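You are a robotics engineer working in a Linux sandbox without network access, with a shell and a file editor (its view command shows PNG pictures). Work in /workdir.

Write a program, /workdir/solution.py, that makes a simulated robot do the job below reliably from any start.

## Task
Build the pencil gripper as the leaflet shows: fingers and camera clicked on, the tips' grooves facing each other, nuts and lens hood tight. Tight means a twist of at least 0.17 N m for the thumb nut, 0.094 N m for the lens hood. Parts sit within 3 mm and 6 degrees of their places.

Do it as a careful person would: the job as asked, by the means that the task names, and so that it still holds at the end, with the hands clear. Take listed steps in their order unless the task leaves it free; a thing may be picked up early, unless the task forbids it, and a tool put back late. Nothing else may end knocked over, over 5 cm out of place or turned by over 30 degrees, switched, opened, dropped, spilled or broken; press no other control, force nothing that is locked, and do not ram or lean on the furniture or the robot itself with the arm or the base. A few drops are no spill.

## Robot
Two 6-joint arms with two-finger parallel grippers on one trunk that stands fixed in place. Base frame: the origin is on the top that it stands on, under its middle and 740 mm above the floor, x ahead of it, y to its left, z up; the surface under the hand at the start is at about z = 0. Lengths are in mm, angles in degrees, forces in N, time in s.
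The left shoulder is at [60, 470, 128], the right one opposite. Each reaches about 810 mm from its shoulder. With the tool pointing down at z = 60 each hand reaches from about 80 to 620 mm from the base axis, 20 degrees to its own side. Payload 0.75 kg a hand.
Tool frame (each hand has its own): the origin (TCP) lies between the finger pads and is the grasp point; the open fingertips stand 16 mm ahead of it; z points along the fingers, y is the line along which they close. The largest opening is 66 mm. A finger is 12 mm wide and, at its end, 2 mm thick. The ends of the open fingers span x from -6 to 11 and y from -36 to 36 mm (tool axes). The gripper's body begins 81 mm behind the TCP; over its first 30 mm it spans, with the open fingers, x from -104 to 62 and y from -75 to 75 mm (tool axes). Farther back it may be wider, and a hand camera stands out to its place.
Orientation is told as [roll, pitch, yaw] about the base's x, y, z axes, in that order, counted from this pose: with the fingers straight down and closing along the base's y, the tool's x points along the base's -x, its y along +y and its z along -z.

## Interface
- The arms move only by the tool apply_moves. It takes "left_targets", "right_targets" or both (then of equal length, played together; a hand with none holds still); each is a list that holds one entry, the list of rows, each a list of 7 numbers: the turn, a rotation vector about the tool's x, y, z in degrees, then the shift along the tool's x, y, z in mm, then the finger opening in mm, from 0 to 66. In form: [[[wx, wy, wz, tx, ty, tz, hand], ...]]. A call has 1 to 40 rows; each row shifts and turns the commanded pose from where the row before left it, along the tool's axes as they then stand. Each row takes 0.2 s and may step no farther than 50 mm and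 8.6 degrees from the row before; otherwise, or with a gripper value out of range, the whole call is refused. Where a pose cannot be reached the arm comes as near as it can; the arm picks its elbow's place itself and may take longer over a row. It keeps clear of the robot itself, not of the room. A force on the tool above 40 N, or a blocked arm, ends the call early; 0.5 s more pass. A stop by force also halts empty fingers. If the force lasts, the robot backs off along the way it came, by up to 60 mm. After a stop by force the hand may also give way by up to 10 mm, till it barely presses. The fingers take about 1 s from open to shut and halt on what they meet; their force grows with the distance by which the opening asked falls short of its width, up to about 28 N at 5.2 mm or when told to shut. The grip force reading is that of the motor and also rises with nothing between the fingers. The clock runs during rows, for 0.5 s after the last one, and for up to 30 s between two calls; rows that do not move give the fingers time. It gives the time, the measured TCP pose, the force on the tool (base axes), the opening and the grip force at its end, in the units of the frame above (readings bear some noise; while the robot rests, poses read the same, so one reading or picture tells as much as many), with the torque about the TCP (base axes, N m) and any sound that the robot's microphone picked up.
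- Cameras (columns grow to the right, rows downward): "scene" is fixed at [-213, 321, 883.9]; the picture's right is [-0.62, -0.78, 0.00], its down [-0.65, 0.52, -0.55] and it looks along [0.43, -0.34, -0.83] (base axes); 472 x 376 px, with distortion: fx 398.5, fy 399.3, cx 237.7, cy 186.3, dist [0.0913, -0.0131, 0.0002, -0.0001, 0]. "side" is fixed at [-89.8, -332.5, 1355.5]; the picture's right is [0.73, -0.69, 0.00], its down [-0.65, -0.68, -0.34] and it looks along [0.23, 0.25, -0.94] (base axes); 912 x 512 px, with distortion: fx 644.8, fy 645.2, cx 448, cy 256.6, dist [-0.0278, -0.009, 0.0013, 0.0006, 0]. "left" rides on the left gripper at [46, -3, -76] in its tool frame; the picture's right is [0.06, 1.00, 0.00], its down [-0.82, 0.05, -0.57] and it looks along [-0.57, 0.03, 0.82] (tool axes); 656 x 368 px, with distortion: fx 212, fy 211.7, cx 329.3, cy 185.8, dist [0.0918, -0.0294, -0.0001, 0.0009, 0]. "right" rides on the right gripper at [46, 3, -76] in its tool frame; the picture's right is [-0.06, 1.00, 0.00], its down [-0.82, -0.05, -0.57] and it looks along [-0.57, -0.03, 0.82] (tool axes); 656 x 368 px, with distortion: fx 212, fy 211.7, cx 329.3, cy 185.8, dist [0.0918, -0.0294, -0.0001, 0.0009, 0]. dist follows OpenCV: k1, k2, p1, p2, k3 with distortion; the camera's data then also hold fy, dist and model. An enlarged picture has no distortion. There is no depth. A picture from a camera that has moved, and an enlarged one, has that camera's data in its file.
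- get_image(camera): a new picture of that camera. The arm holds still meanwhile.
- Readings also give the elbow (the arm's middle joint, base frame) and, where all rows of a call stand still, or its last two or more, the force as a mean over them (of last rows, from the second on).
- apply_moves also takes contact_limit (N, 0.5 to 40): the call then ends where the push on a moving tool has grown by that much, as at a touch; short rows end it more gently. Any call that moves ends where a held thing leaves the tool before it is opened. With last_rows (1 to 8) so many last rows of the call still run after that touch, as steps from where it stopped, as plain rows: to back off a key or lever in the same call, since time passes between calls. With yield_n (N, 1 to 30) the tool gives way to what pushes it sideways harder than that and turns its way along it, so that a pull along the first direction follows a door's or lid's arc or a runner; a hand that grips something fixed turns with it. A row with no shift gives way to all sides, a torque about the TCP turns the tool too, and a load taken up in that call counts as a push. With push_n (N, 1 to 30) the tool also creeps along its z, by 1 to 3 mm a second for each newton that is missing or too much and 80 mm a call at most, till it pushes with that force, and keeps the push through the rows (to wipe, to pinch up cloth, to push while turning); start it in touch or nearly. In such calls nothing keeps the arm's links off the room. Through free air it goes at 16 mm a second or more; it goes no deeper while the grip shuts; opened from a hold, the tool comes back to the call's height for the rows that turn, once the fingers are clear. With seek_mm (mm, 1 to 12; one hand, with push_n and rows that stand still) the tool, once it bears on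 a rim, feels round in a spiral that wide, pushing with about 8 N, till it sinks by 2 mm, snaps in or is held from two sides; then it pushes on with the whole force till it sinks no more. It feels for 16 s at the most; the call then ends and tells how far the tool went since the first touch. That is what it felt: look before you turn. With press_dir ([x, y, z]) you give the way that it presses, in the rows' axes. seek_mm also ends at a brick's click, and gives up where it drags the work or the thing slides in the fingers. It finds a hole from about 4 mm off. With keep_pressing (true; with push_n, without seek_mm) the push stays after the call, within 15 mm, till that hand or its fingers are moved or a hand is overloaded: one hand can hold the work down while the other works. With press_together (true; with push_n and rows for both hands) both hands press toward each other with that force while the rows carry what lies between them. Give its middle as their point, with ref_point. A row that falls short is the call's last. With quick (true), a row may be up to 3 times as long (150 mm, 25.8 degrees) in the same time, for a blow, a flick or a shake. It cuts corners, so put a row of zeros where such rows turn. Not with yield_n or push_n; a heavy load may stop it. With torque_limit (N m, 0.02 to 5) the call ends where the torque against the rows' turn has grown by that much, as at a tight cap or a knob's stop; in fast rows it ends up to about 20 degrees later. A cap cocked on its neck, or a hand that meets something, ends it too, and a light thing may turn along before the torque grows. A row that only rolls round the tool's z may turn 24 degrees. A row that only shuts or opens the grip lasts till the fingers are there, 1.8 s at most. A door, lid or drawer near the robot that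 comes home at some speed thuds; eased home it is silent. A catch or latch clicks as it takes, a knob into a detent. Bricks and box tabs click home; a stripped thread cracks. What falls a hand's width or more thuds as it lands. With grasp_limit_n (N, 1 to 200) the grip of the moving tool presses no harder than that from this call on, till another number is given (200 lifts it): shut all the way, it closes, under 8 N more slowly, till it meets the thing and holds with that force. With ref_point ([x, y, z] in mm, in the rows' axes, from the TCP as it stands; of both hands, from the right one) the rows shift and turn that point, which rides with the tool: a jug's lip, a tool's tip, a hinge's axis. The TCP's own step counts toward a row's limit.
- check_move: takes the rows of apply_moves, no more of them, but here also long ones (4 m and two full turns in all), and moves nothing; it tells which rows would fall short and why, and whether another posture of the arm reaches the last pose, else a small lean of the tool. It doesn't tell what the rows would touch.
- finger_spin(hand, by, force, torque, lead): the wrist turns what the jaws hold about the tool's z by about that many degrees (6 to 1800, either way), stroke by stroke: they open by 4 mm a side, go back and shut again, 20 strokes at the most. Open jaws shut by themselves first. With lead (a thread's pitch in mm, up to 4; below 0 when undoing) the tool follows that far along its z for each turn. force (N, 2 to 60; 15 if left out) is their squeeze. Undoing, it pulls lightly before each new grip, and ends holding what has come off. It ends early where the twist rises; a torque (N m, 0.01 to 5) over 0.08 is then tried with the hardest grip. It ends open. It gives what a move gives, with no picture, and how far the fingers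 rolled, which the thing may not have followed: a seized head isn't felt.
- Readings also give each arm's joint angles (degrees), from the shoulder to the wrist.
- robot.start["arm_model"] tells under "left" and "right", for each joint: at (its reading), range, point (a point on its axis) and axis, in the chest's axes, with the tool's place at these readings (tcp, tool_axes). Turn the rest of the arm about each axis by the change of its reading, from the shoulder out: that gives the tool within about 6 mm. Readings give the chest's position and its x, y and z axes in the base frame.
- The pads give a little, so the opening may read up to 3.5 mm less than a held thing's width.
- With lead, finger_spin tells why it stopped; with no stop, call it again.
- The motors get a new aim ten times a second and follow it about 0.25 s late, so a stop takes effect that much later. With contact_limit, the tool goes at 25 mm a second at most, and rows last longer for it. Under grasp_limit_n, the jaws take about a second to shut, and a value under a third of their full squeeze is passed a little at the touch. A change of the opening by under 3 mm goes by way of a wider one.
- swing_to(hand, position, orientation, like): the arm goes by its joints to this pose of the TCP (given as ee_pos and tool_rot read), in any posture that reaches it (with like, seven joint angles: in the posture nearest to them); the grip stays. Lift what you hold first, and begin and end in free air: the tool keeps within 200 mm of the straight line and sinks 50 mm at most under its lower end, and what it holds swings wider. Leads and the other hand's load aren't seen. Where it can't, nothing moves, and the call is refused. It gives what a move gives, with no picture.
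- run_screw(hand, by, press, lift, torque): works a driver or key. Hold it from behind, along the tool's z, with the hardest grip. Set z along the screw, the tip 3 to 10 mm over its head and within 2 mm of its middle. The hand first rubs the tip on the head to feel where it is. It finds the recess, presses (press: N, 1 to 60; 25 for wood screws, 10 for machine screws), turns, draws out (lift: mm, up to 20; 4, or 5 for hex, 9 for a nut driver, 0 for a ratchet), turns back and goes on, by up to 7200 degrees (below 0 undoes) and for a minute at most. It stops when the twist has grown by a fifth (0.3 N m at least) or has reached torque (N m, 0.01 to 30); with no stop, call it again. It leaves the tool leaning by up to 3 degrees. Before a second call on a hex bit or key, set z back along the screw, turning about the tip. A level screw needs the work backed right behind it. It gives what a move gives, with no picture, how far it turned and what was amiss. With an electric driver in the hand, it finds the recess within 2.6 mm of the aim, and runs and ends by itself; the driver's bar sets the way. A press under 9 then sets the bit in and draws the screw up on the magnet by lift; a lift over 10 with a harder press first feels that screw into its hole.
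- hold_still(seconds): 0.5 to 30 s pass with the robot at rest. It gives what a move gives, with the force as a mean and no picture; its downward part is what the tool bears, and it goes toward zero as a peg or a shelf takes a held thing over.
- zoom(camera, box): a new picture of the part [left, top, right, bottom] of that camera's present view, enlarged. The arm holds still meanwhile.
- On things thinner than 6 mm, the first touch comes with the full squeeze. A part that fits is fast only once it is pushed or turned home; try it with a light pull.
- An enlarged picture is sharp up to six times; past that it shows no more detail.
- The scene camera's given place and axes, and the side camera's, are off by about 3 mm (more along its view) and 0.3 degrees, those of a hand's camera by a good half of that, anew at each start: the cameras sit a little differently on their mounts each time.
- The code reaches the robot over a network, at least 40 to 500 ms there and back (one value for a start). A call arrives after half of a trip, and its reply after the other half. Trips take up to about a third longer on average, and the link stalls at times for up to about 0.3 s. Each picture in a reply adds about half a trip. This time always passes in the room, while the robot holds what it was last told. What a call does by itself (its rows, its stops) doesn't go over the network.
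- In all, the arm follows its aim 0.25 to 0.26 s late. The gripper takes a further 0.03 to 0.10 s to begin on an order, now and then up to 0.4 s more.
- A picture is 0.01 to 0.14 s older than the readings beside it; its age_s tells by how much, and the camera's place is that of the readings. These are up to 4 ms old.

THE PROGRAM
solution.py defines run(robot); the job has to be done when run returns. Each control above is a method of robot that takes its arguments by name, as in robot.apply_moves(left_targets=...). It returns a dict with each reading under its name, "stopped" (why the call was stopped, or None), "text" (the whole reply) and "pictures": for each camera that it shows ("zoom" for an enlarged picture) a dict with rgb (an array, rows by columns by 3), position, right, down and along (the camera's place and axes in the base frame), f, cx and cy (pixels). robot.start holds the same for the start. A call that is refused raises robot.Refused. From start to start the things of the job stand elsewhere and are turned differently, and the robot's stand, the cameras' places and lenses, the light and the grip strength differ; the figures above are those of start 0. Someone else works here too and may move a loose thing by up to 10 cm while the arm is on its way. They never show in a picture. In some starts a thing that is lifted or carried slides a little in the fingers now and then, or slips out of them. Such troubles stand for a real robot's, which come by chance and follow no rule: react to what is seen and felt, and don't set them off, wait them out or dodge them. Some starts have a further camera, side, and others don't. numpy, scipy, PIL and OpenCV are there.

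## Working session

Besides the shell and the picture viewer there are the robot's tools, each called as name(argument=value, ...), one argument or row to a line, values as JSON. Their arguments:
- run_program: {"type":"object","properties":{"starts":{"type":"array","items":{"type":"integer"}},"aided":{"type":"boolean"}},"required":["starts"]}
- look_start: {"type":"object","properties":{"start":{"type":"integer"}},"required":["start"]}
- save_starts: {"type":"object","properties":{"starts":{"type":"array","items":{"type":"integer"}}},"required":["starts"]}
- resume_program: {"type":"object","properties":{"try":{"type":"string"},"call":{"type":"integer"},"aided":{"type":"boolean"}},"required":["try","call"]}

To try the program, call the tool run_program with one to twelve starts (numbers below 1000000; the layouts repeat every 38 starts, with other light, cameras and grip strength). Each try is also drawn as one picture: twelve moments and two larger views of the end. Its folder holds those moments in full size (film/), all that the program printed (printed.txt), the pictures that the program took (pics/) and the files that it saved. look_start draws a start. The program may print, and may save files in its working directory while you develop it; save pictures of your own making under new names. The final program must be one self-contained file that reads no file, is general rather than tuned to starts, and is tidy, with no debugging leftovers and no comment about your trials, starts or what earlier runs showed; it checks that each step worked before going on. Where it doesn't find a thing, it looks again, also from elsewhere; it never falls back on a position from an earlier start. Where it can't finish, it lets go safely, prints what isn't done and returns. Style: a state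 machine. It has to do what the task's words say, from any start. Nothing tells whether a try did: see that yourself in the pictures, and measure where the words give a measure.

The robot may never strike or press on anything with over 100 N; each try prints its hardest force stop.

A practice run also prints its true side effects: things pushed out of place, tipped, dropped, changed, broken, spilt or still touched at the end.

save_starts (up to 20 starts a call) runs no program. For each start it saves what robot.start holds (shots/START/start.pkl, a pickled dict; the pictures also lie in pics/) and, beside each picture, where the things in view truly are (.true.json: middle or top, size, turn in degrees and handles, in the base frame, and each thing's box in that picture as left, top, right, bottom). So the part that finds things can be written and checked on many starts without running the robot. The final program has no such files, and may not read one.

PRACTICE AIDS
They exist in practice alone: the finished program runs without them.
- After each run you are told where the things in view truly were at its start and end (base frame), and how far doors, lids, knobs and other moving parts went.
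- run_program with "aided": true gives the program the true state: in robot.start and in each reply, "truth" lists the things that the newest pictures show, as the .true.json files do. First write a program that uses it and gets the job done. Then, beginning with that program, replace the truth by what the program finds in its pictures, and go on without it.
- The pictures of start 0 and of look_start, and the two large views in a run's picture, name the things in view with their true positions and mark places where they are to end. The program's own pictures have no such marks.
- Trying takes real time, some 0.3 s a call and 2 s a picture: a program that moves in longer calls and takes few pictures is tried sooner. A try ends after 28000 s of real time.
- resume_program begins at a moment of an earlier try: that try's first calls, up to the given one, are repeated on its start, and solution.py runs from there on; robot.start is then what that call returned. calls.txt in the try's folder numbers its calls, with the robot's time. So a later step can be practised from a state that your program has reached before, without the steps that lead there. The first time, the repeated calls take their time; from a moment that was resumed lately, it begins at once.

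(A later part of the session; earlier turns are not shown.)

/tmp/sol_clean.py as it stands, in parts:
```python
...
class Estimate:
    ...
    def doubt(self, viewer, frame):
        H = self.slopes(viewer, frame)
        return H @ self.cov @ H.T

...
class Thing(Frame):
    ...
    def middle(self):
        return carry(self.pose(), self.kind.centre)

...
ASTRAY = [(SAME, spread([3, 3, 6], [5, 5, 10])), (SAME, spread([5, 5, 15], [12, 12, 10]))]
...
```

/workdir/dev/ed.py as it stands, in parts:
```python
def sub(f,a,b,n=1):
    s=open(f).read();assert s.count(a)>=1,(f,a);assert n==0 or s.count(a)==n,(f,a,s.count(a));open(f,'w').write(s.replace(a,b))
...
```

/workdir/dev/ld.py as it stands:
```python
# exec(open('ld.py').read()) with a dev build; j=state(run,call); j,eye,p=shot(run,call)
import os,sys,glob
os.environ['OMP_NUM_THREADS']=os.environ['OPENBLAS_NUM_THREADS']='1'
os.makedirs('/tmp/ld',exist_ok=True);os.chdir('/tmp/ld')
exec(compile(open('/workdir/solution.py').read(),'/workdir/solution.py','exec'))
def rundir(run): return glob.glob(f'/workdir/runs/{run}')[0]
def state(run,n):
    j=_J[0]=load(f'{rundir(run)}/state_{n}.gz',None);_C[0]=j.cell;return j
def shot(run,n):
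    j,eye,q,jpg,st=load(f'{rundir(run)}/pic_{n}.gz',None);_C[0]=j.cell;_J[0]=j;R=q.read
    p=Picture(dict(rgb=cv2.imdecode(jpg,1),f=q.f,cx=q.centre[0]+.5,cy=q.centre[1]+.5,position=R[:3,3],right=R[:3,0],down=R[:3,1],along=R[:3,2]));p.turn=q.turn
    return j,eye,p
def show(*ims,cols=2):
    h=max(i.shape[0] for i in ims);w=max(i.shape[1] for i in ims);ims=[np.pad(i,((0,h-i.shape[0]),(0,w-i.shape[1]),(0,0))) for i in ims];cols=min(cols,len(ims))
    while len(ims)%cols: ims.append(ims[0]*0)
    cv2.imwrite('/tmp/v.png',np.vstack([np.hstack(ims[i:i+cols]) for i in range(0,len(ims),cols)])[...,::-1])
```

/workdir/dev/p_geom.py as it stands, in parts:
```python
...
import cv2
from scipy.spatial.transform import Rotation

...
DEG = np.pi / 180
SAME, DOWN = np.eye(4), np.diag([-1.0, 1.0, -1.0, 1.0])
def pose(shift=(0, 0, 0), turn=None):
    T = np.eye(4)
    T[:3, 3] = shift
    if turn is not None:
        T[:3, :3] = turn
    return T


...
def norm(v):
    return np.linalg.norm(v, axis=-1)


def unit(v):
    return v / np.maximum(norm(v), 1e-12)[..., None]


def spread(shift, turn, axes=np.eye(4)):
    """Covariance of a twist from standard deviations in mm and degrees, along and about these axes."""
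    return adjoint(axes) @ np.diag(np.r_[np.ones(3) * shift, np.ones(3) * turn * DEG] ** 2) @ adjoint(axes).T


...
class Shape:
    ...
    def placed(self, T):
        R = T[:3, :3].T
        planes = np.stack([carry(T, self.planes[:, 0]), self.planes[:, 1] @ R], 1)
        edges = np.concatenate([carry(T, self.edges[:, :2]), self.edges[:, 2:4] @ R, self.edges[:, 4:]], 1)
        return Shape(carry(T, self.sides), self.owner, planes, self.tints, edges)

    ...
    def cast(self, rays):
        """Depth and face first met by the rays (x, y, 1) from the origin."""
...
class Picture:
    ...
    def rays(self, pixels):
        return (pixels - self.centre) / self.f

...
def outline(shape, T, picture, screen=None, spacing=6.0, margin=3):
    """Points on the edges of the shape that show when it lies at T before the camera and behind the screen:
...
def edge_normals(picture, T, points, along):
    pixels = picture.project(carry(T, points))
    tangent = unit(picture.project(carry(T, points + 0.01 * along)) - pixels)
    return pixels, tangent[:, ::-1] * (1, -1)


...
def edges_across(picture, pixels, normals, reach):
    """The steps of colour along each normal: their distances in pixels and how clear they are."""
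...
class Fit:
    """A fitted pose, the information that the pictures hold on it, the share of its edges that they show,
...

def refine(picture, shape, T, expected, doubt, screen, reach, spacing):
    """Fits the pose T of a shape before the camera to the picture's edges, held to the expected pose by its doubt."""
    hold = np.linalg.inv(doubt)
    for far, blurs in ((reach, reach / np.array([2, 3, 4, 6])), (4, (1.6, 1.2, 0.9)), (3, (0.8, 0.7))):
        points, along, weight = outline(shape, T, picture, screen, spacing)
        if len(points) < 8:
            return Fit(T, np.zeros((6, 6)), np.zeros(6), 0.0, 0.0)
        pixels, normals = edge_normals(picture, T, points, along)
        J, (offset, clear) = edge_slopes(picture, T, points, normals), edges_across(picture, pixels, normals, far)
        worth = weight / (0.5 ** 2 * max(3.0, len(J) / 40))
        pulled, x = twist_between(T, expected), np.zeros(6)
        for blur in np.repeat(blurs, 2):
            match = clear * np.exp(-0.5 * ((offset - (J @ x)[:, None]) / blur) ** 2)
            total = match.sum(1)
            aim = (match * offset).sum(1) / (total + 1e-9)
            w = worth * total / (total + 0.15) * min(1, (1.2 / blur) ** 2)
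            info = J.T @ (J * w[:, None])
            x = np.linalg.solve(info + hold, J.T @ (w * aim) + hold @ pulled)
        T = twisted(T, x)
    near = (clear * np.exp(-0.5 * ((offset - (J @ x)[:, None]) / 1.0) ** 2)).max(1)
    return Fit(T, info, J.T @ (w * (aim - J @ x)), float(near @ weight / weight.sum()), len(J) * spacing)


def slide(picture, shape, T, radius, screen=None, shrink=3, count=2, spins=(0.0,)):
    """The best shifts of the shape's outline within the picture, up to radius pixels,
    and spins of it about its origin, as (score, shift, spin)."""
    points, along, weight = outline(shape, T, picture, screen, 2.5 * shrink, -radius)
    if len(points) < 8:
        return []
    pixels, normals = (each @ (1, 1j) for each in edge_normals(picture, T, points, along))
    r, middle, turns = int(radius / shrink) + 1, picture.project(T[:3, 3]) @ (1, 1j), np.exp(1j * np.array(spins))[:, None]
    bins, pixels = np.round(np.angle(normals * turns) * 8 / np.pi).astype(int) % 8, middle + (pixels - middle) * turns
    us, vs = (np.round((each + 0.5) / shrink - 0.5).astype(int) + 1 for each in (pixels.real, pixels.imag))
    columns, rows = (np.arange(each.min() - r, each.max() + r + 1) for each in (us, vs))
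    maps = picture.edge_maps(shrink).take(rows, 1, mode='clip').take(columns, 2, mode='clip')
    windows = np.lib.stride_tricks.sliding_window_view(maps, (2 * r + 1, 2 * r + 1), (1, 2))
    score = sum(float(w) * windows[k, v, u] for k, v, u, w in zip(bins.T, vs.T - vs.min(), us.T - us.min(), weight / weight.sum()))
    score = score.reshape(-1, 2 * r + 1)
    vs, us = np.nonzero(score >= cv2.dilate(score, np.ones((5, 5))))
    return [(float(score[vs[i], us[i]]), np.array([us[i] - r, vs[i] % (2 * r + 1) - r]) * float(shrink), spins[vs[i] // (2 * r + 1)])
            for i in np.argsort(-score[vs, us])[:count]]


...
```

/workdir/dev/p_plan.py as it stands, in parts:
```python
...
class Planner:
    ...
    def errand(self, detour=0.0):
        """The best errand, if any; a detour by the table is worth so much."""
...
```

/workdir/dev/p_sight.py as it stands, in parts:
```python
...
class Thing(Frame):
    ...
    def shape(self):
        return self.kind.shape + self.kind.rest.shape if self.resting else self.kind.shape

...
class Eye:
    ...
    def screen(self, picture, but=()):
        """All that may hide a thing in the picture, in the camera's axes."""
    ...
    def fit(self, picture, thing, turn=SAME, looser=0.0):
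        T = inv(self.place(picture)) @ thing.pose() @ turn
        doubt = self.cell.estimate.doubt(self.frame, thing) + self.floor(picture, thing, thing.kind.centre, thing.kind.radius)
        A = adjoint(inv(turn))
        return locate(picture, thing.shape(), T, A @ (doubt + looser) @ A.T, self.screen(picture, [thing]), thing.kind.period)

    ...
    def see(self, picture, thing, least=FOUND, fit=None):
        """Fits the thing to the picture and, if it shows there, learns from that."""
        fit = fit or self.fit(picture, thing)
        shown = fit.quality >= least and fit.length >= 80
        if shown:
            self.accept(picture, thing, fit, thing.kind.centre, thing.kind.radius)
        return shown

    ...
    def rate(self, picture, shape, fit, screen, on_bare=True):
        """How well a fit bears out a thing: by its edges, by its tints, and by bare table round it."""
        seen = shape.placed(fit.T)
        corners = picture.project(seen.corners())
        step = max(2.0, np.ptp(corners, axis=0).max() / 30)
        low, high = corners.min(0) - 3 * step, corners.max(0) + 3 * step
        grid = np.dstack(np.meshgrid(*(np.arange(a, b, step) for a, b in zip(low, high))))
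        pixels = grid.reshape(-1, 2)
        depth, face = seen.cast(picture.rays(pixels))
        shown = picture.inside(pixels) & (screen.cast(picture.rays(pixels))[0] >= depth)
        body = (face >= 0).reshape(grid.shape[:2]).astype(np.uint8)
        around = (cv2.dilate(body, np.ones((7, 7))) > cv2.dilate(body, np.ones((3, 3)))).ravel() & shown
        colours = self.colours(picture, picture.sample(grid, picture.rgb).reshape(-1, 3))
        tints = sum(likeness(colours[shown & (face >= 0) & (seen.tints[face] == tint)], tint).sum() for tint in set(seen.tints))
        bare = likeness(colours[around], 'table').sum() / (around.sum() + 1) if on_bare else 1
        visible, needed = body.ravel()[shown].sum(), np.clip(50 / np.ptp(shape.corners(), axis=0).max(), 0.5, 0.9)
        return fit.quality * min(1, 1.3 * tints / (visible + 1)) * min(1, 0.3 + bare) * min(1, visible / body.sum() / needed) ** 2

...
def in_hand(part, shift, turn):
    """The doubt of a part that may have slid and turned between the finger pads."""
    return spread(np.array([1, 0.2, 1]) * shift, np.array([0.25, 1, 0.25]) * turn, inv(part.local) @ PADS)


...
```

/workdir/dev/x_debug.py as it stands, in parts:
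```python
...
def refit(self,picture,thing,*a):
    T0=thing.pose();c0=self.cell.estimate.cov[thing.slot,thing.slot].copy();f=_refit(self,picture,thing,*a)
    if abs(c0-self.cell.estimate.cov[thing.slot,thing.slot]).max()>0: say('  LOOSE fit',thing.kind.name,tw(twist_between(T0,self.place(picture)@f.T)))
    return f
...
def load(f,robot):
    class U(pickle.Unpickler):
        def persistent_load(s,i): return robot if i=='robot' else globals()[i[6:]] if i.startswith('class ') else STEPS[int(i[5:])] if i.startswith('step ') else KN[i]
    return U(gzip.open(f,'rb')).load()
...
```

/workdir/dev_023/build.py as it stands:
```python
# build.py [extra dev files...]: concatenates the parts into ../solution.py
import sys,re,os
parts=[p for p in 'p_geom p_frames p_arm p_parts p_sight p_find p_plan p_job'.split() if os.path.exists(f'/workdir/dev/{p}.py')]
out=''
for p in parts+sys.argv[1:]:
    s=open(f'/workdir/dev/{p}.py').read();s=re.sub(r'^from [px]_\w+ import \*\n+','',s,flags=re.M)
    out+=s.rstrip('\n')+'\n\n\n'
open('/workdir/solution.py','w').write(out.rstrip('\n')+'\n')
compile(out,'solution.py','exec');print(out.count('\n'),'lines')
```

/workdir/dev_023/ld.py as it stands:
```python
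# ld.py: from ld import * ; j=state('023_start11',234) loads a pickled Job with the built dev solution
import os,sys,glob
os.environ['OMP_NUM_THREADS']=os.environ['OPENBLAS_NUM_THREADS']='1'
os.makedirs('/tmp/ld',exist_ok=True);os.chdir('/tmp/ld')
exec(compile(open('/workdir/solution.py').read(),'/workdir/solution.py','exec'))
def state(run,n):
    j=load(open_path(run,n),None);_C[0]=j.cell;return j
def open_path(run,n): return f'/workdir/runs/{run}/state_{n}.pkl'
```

```bash
cd /workdir/dev; cp -r /workdir/dev /tmp/dev_024 2>/dev/null; mkdir -p /workdir/dev_024; cp p_*.py x_debug.py /workdir/dev_024/; cat ed.py; python - <<'E'
from ed import *
# ---- see-through test
sub('p_geom.py','''def refine(picture, shape, T, expected, doubt, screen, reach, spacing):
    """Fits the pose T of a shape before the camera to the picture's edges, held to the expected pose by its doubt."""''',
'''@functools.lru_cache(2)
def shown_edges(picture, screen):
    """Points on the edges of the screen, their pixels, and the length of edge that the picture shows at each."""
    points, along, weight = outline(screen, SAME, picture, None, 4)
    pixels, normals = edge_normals(picture, SAME, points, along)
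    if len(points):
        offset, clear = edges_across(picture, pixels, normals, 3)
        weight = weight * (clear * np.exp(-0.5 * (offset / 1.5) ** 2)).max(1)
    return points, pixels, 4 * weight


def shining_through(picture, seen, own_edges, screen):
    """The length of the screen's edges that show although the shape seen should hide them."""
    points, pixels, lengths = shown_edges(picture, screen)
    behind = seen.cast(picture.rays(pixels))[0] < points[:, 2] - 1
    return lengths[behind] @ (norm(pixels[behind, None] - own_edges).min(1) > 5)


def refine(picture, shape, T, expected, doubt, screen, reach, spacing):
    """Fits the pose T of a shape before the camera to the picture's edges, held to the expected pose by its doubt."""''')
sub('p_geom.py','''    return Fit(T, info, J.T @ (w * (aim - J @ x)), float(near @ weight / weight.sum()), len(J) * spacing)''',
'''    against = 1.5 * shining_through(picture, shape.placed(T), pixels, screen) / spacing
    return Fit(T, info, J.T @ (w * (aim - J @ x)), max(0.0, float((near @ weight - against) / weight.sum())), len(J) * spacing)''')
sub('p_sight.py','min(1, visible / body.sum() / needed) ** 2','min(1, visible / (body.sum() + 1) / needed) ** 2')
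E
python build.py x_debug; cat > /tmp/t1.py <<'E'
exec(open('/workdir/dev/ld.py').read())
import re
st0=shining_through;last=[0]
def shining_through(*a): last[0]=st0(*a);return last[0]
for run in ['024_start13','024_start15','024_start16']:
    for f in sorted(glob.glob(rundir(run)+'/pic_*.gz'),key=lambda f:int(f.split('_')[-1][:-3])):
        n=int(f.split('_')[-1][:-3]);stn=load(f,None)[4]
        if stn not in('verify','review','align','carry'): continue
        j,eye,p=shot(run,n);part=j.errand.part
        if stn=='verify': eye.see(p,j.base,.5)
        t=time.time();fit=eye.refit(p,part,[],ASTRAY) if stn=='verify' else eye.fit(p,part,SAME,in_hand(part,1,2))
        f2=refine(p,part.shape(),fit.T,fit.T,spread(.1,.1),eye.screen(p,[part]),3,4)
        print(run[-2:],n,stn,part.kind.name,'q %.2f len %d through %d  %.2fs'%(fit.quality,fit.length,last[0],time.time()-t))
E
python /tmp/t1.py
```

```text
def sub(f,a,b,n=1):
    s=open(f).read();assert s.count(a)>=1,(f,a);assert n==0 or s.count(a)==n,(f,a,s.count(a));open(f,'w').write(s.replace(a,b))
def cut(f,a,b,new):
    s=open(f).read();i=s.index(a);j=s.index(b,i) if b else len(s);open(f,'w').write(s[:i]+new+s[j:])
2462 lines
13 67 review driver board q 0.66 len 1656 through 94  0.10s
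13 70 carry driver board q 0.70 len 692 through 36  0.17s
13 73 align driver board q 0.54 len 1602 through 168  0.21s
13 82 verify driver board q 0.81 len 1085 through 64  0.16s
13 95 review motor q 0.61 len 1236 through 51  0.11s
13 97 carry motor q 0.54 len 662 through 98  0.15s
13 100 carry motor q 0.36 len 630 through 130  0.13s
13 103 carry motor q 0.51 len 660 through 92  0.16s
13 106 align motor q 0.47 len 1308 through 170  0.16s
13 117 verify motor q 0.64 len 1073 through 95  0.09s
13 129 review light ring q 0.87 len 1672 through 0  0.18s
13 138 verify light ring q 0.66 len 1310 through 0  0.15s
13 140 verify light ring q 0.62 len 1866 through 0  0.25s
13 142 verify light ring q 0.64 len 1337 through 0  0.21s
15 67 review driver board q 0.72 len 1662 through 15  0.13s
15 69 carry driver board q 0.73 len 743 through 6  0.17s
15 77 align driver board q 0.43 len 1968 through 179  0.22s
15 86 align driver board q 0.47 len 1956 through 151  0.21s
15 94 verify driver board q 0.71 len 1240 through 14  0.11s
15 104 review motor q 0.62 len 1230 through 47  0.08s
15 113 verify motor q 0.17 len 1016 through 287  0.91s
15 115 verify motor q 0.75 len 679 through 0  0.15s
15 135 review light ring q 0.81 len 2256 through 6  0.25s
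15 138 carry light ring q 0.72 len 1618 through 84  0.21s
15 140 align light ring q 0.75 len 2364 through 117  0.31s
15 157 verify light ring q 0.86 len 1908 through 10  0.21s
15 167 review motor shell q 0.86 len 1742 through 0  0.10s
16 67 review driver board q 0.55 len 1633 through 104  0.13s
16 69 carry driver board q 0.70 len 535 through 10  0.21s
16 73 align driver board q 0.35 len 1866 through 266  0.19s
16 83 verify driver board q 0.60 len 1187 through 71  0.14s
16 97 review motor q 0.67 len 1218 through 26  0.08s
16 100 carry motor q 0.36 len 666 through 132  0.12s
16 102 carry motor q 0.53 len 628 through 76  0.10s
16 107 align motor q 0.52 len 1512 through 143  0.13s
16 115 verify motor q 0.49 len 1092 through 153  0.60s
16 127 review light ring q 0.81 len 1914 through 0  0.16s
16 130 carry light ring q 0.80 len 1909 through 25  0.20s
16 135 align light ring q 0.79 len 1901 through 24  0.17s
16 149 verify light ring q 0.76 len 2161 through 74  0.20s
16 162 review motor shell q 0.79 len 2006 through 0  0.12s
16 172 verify motor shell q 0.88 len 1222 through 0  0.78s
16 174 verify motor shell q 0.86 len 1872 through 0  1.13s
16 176 verify motor shell q 0.90 len 1259 through 0  0.86s
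16 277 review motor shell q 0.43 len 1957 through 43  0.25s
16 279 carry motor shell q 0.73 len 1831 through 30  0.22s
16 284 align motor shell q 0.75 len 1841 through 22  0.19s
16 297 verify motor shell q 0.78 len 2022 through 45  0.16s
16 309 review jaw guide q 0.82 len 1850 through 0  0.14s
16 318 verify jaw guide q 0.00 len 1810 through 1656  2.09s
16 320 verify jaw guide q 0.00 len 2508 through 1260  3.17s
16 322 verify jaw guide q 0.00 len 1998 through 1029  2.73s
```

```bash
cd /workdir/dev; cp /workdir/dev_024/p_geom.py p_geom.py; python - <<'E'
from ed import *
sub('p_geom.py','''def slide(picture, shape''','''@functools.lru_cache(2)
def evidence(picture, seen, screen=None):
    """Points on the edges of a shape in the camera's axes: their depths, pixels, normals and weights, and how well they show."""
    points, along, weight = outline(seen, SAME, picture, screen, 3)
    pixels, normals = edge_normals(picture, SAME, points, along)
    offset, clear = edges_across(picture, pixels, normals, 3) if len(points) else np.zeros((2, 0, 1))
    return points[:, 2], pixels, normals, weight, weight * (clear * np.exp(-0.5 * offset ** 2)).max(1)


def proof(picture, seen, screen):
    """The share of a shape's edges that show, but for those that the screen explains as well.
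    Edges of the screen that show where the shape should hide them count against it."""
    depth, known_pixels, known_normals, _, known_shown = evidence(picture, screen)
    _, pixels, normals, weight, shown = evidence(picture, seen, screen)
    distances = cdist(pixels, known_pixels)
    new = ~((distances < 3.5) & (abs(normals @ known_normals.T) > 0.9)).any(1)
    hidden = (seen.cast(picture.rays(known_pixels))[0] < depth - 1) & (distances > 5).all(0)
    return max(0.0, (shown[new].sum() - 0.7 * known_shown[hidden].sum()) / (0.85 * weight[new].sum() + 0.15 * weight.sum() + 1e-9))


def slide(picture, shape''')
sub('p_geom.py','from scipy.spatial.transform','from scipy.spatial.distance import cdist\nfrom scipy.spatial.transform')
E
python build.py x_debug; cat > /tmp/t1.py <<'E'
exec(open('/workdir/dev/ld.py').read())
import re
for run in ['024_start13','024_start14','024_start15','024_start16']:
    for f in sorted(glob.glob(rundir(run)+'/pic_*.gz'),key=lambda f:int(f.split('_')[-1][:-3])):
        n=int(f.split('_')[-1][:-3]);stn=load(f,None)[4]
        if stn not in('verify',): continue
        j,eye,p=shot(run,n);part=j.errand.part
        if stn=='verify': eye.see(p,j.base,.5)
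        fit=eye.refit(p,part,[],ASTRAY);t=time.time()
        sc=eye.screen(p,[part]);pr=proof(p,part.shape().placed(fit.T),sc)
        print(run[-2:],n,stn,part.kind.name,'q %.2f len %d proof %.2f  %.2fs'%(fit.quality,fit.length,pr,time.time()-t),'slant %.0f'%(np.arccos(unit(eye.frame.pose()[:3,3]-part.middle())[2])/DEG))
E
python /tmp/t1.py
```

```text
2464 lines
13 82 verify driver board q 0.90 len 1095 proof 0.76  0.03s slant 18
13 117 verify motor q 0.82 len 1073 proof 0.78  0.04s slant 20
13 138 verify light ring q 0.66 len 1310 proof 0.02  0.03s slant 10
13 140 verify light ring q 0.62 len 1866 proof 0.01  0.06s slant 6
13 142 verify light ring q 0.64 len 1337 proof 0.01  0.04s slant 16
14 77 verify driver board q 0.53 len 1179 proof 0.00  0.03s slant 13
14 79 verify driver board q 0.63 len 863 proof 0.24  0.03s slant 8
14 81 verify driver board q 0.52 len 950 proof 0.00  0.02s slant 9
15 94 verify driver board q 0.79 len 1240 proof 0.72  0.02s slant 17
15 113 verify motor q 0.67 len 1016 proof 0.00  0.02s slant 16
15 115 verify motor q 0.77 len 723 proof 0.00  0.02s slant 3
15 157 verify light ring q 0.87 len 1908 proof 0.87  0.04s slant 35
16 83 verify driver board q 0.71 len 1187 proof 0.69  0.02s slant 28
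16 115 verify motor q 0.73 len 1092 proof 0.39  0.02s slant 6
16 149 verify light ring q 0.83 len 2161 proof 0.80  0.04s slant 12
16 172 verify motor shell q 0.88 len 1222 proof 0.00  0.03s slant 8
16 174 verify motor shell q 0.86 len 1872 proof 0.02  0.06s slant 13
16 176 verify motor shell q 0.62 len 1613 proof 0.00  0.05s slant 20
16 297 verify motor shell q 0.82 len 2022 proof 0.73  0.05s slant 19
16 318 verify jaw guide q 0.68 len 1547 proof 0.00  0.06s slant 9
16 320 verify jaw guide q 0.73 len 2508 proof 0.00  0.09s slant 14
16 322 verify jaw guide q 0.67 len 1998 proof 0.00  0.07s slant 21
```

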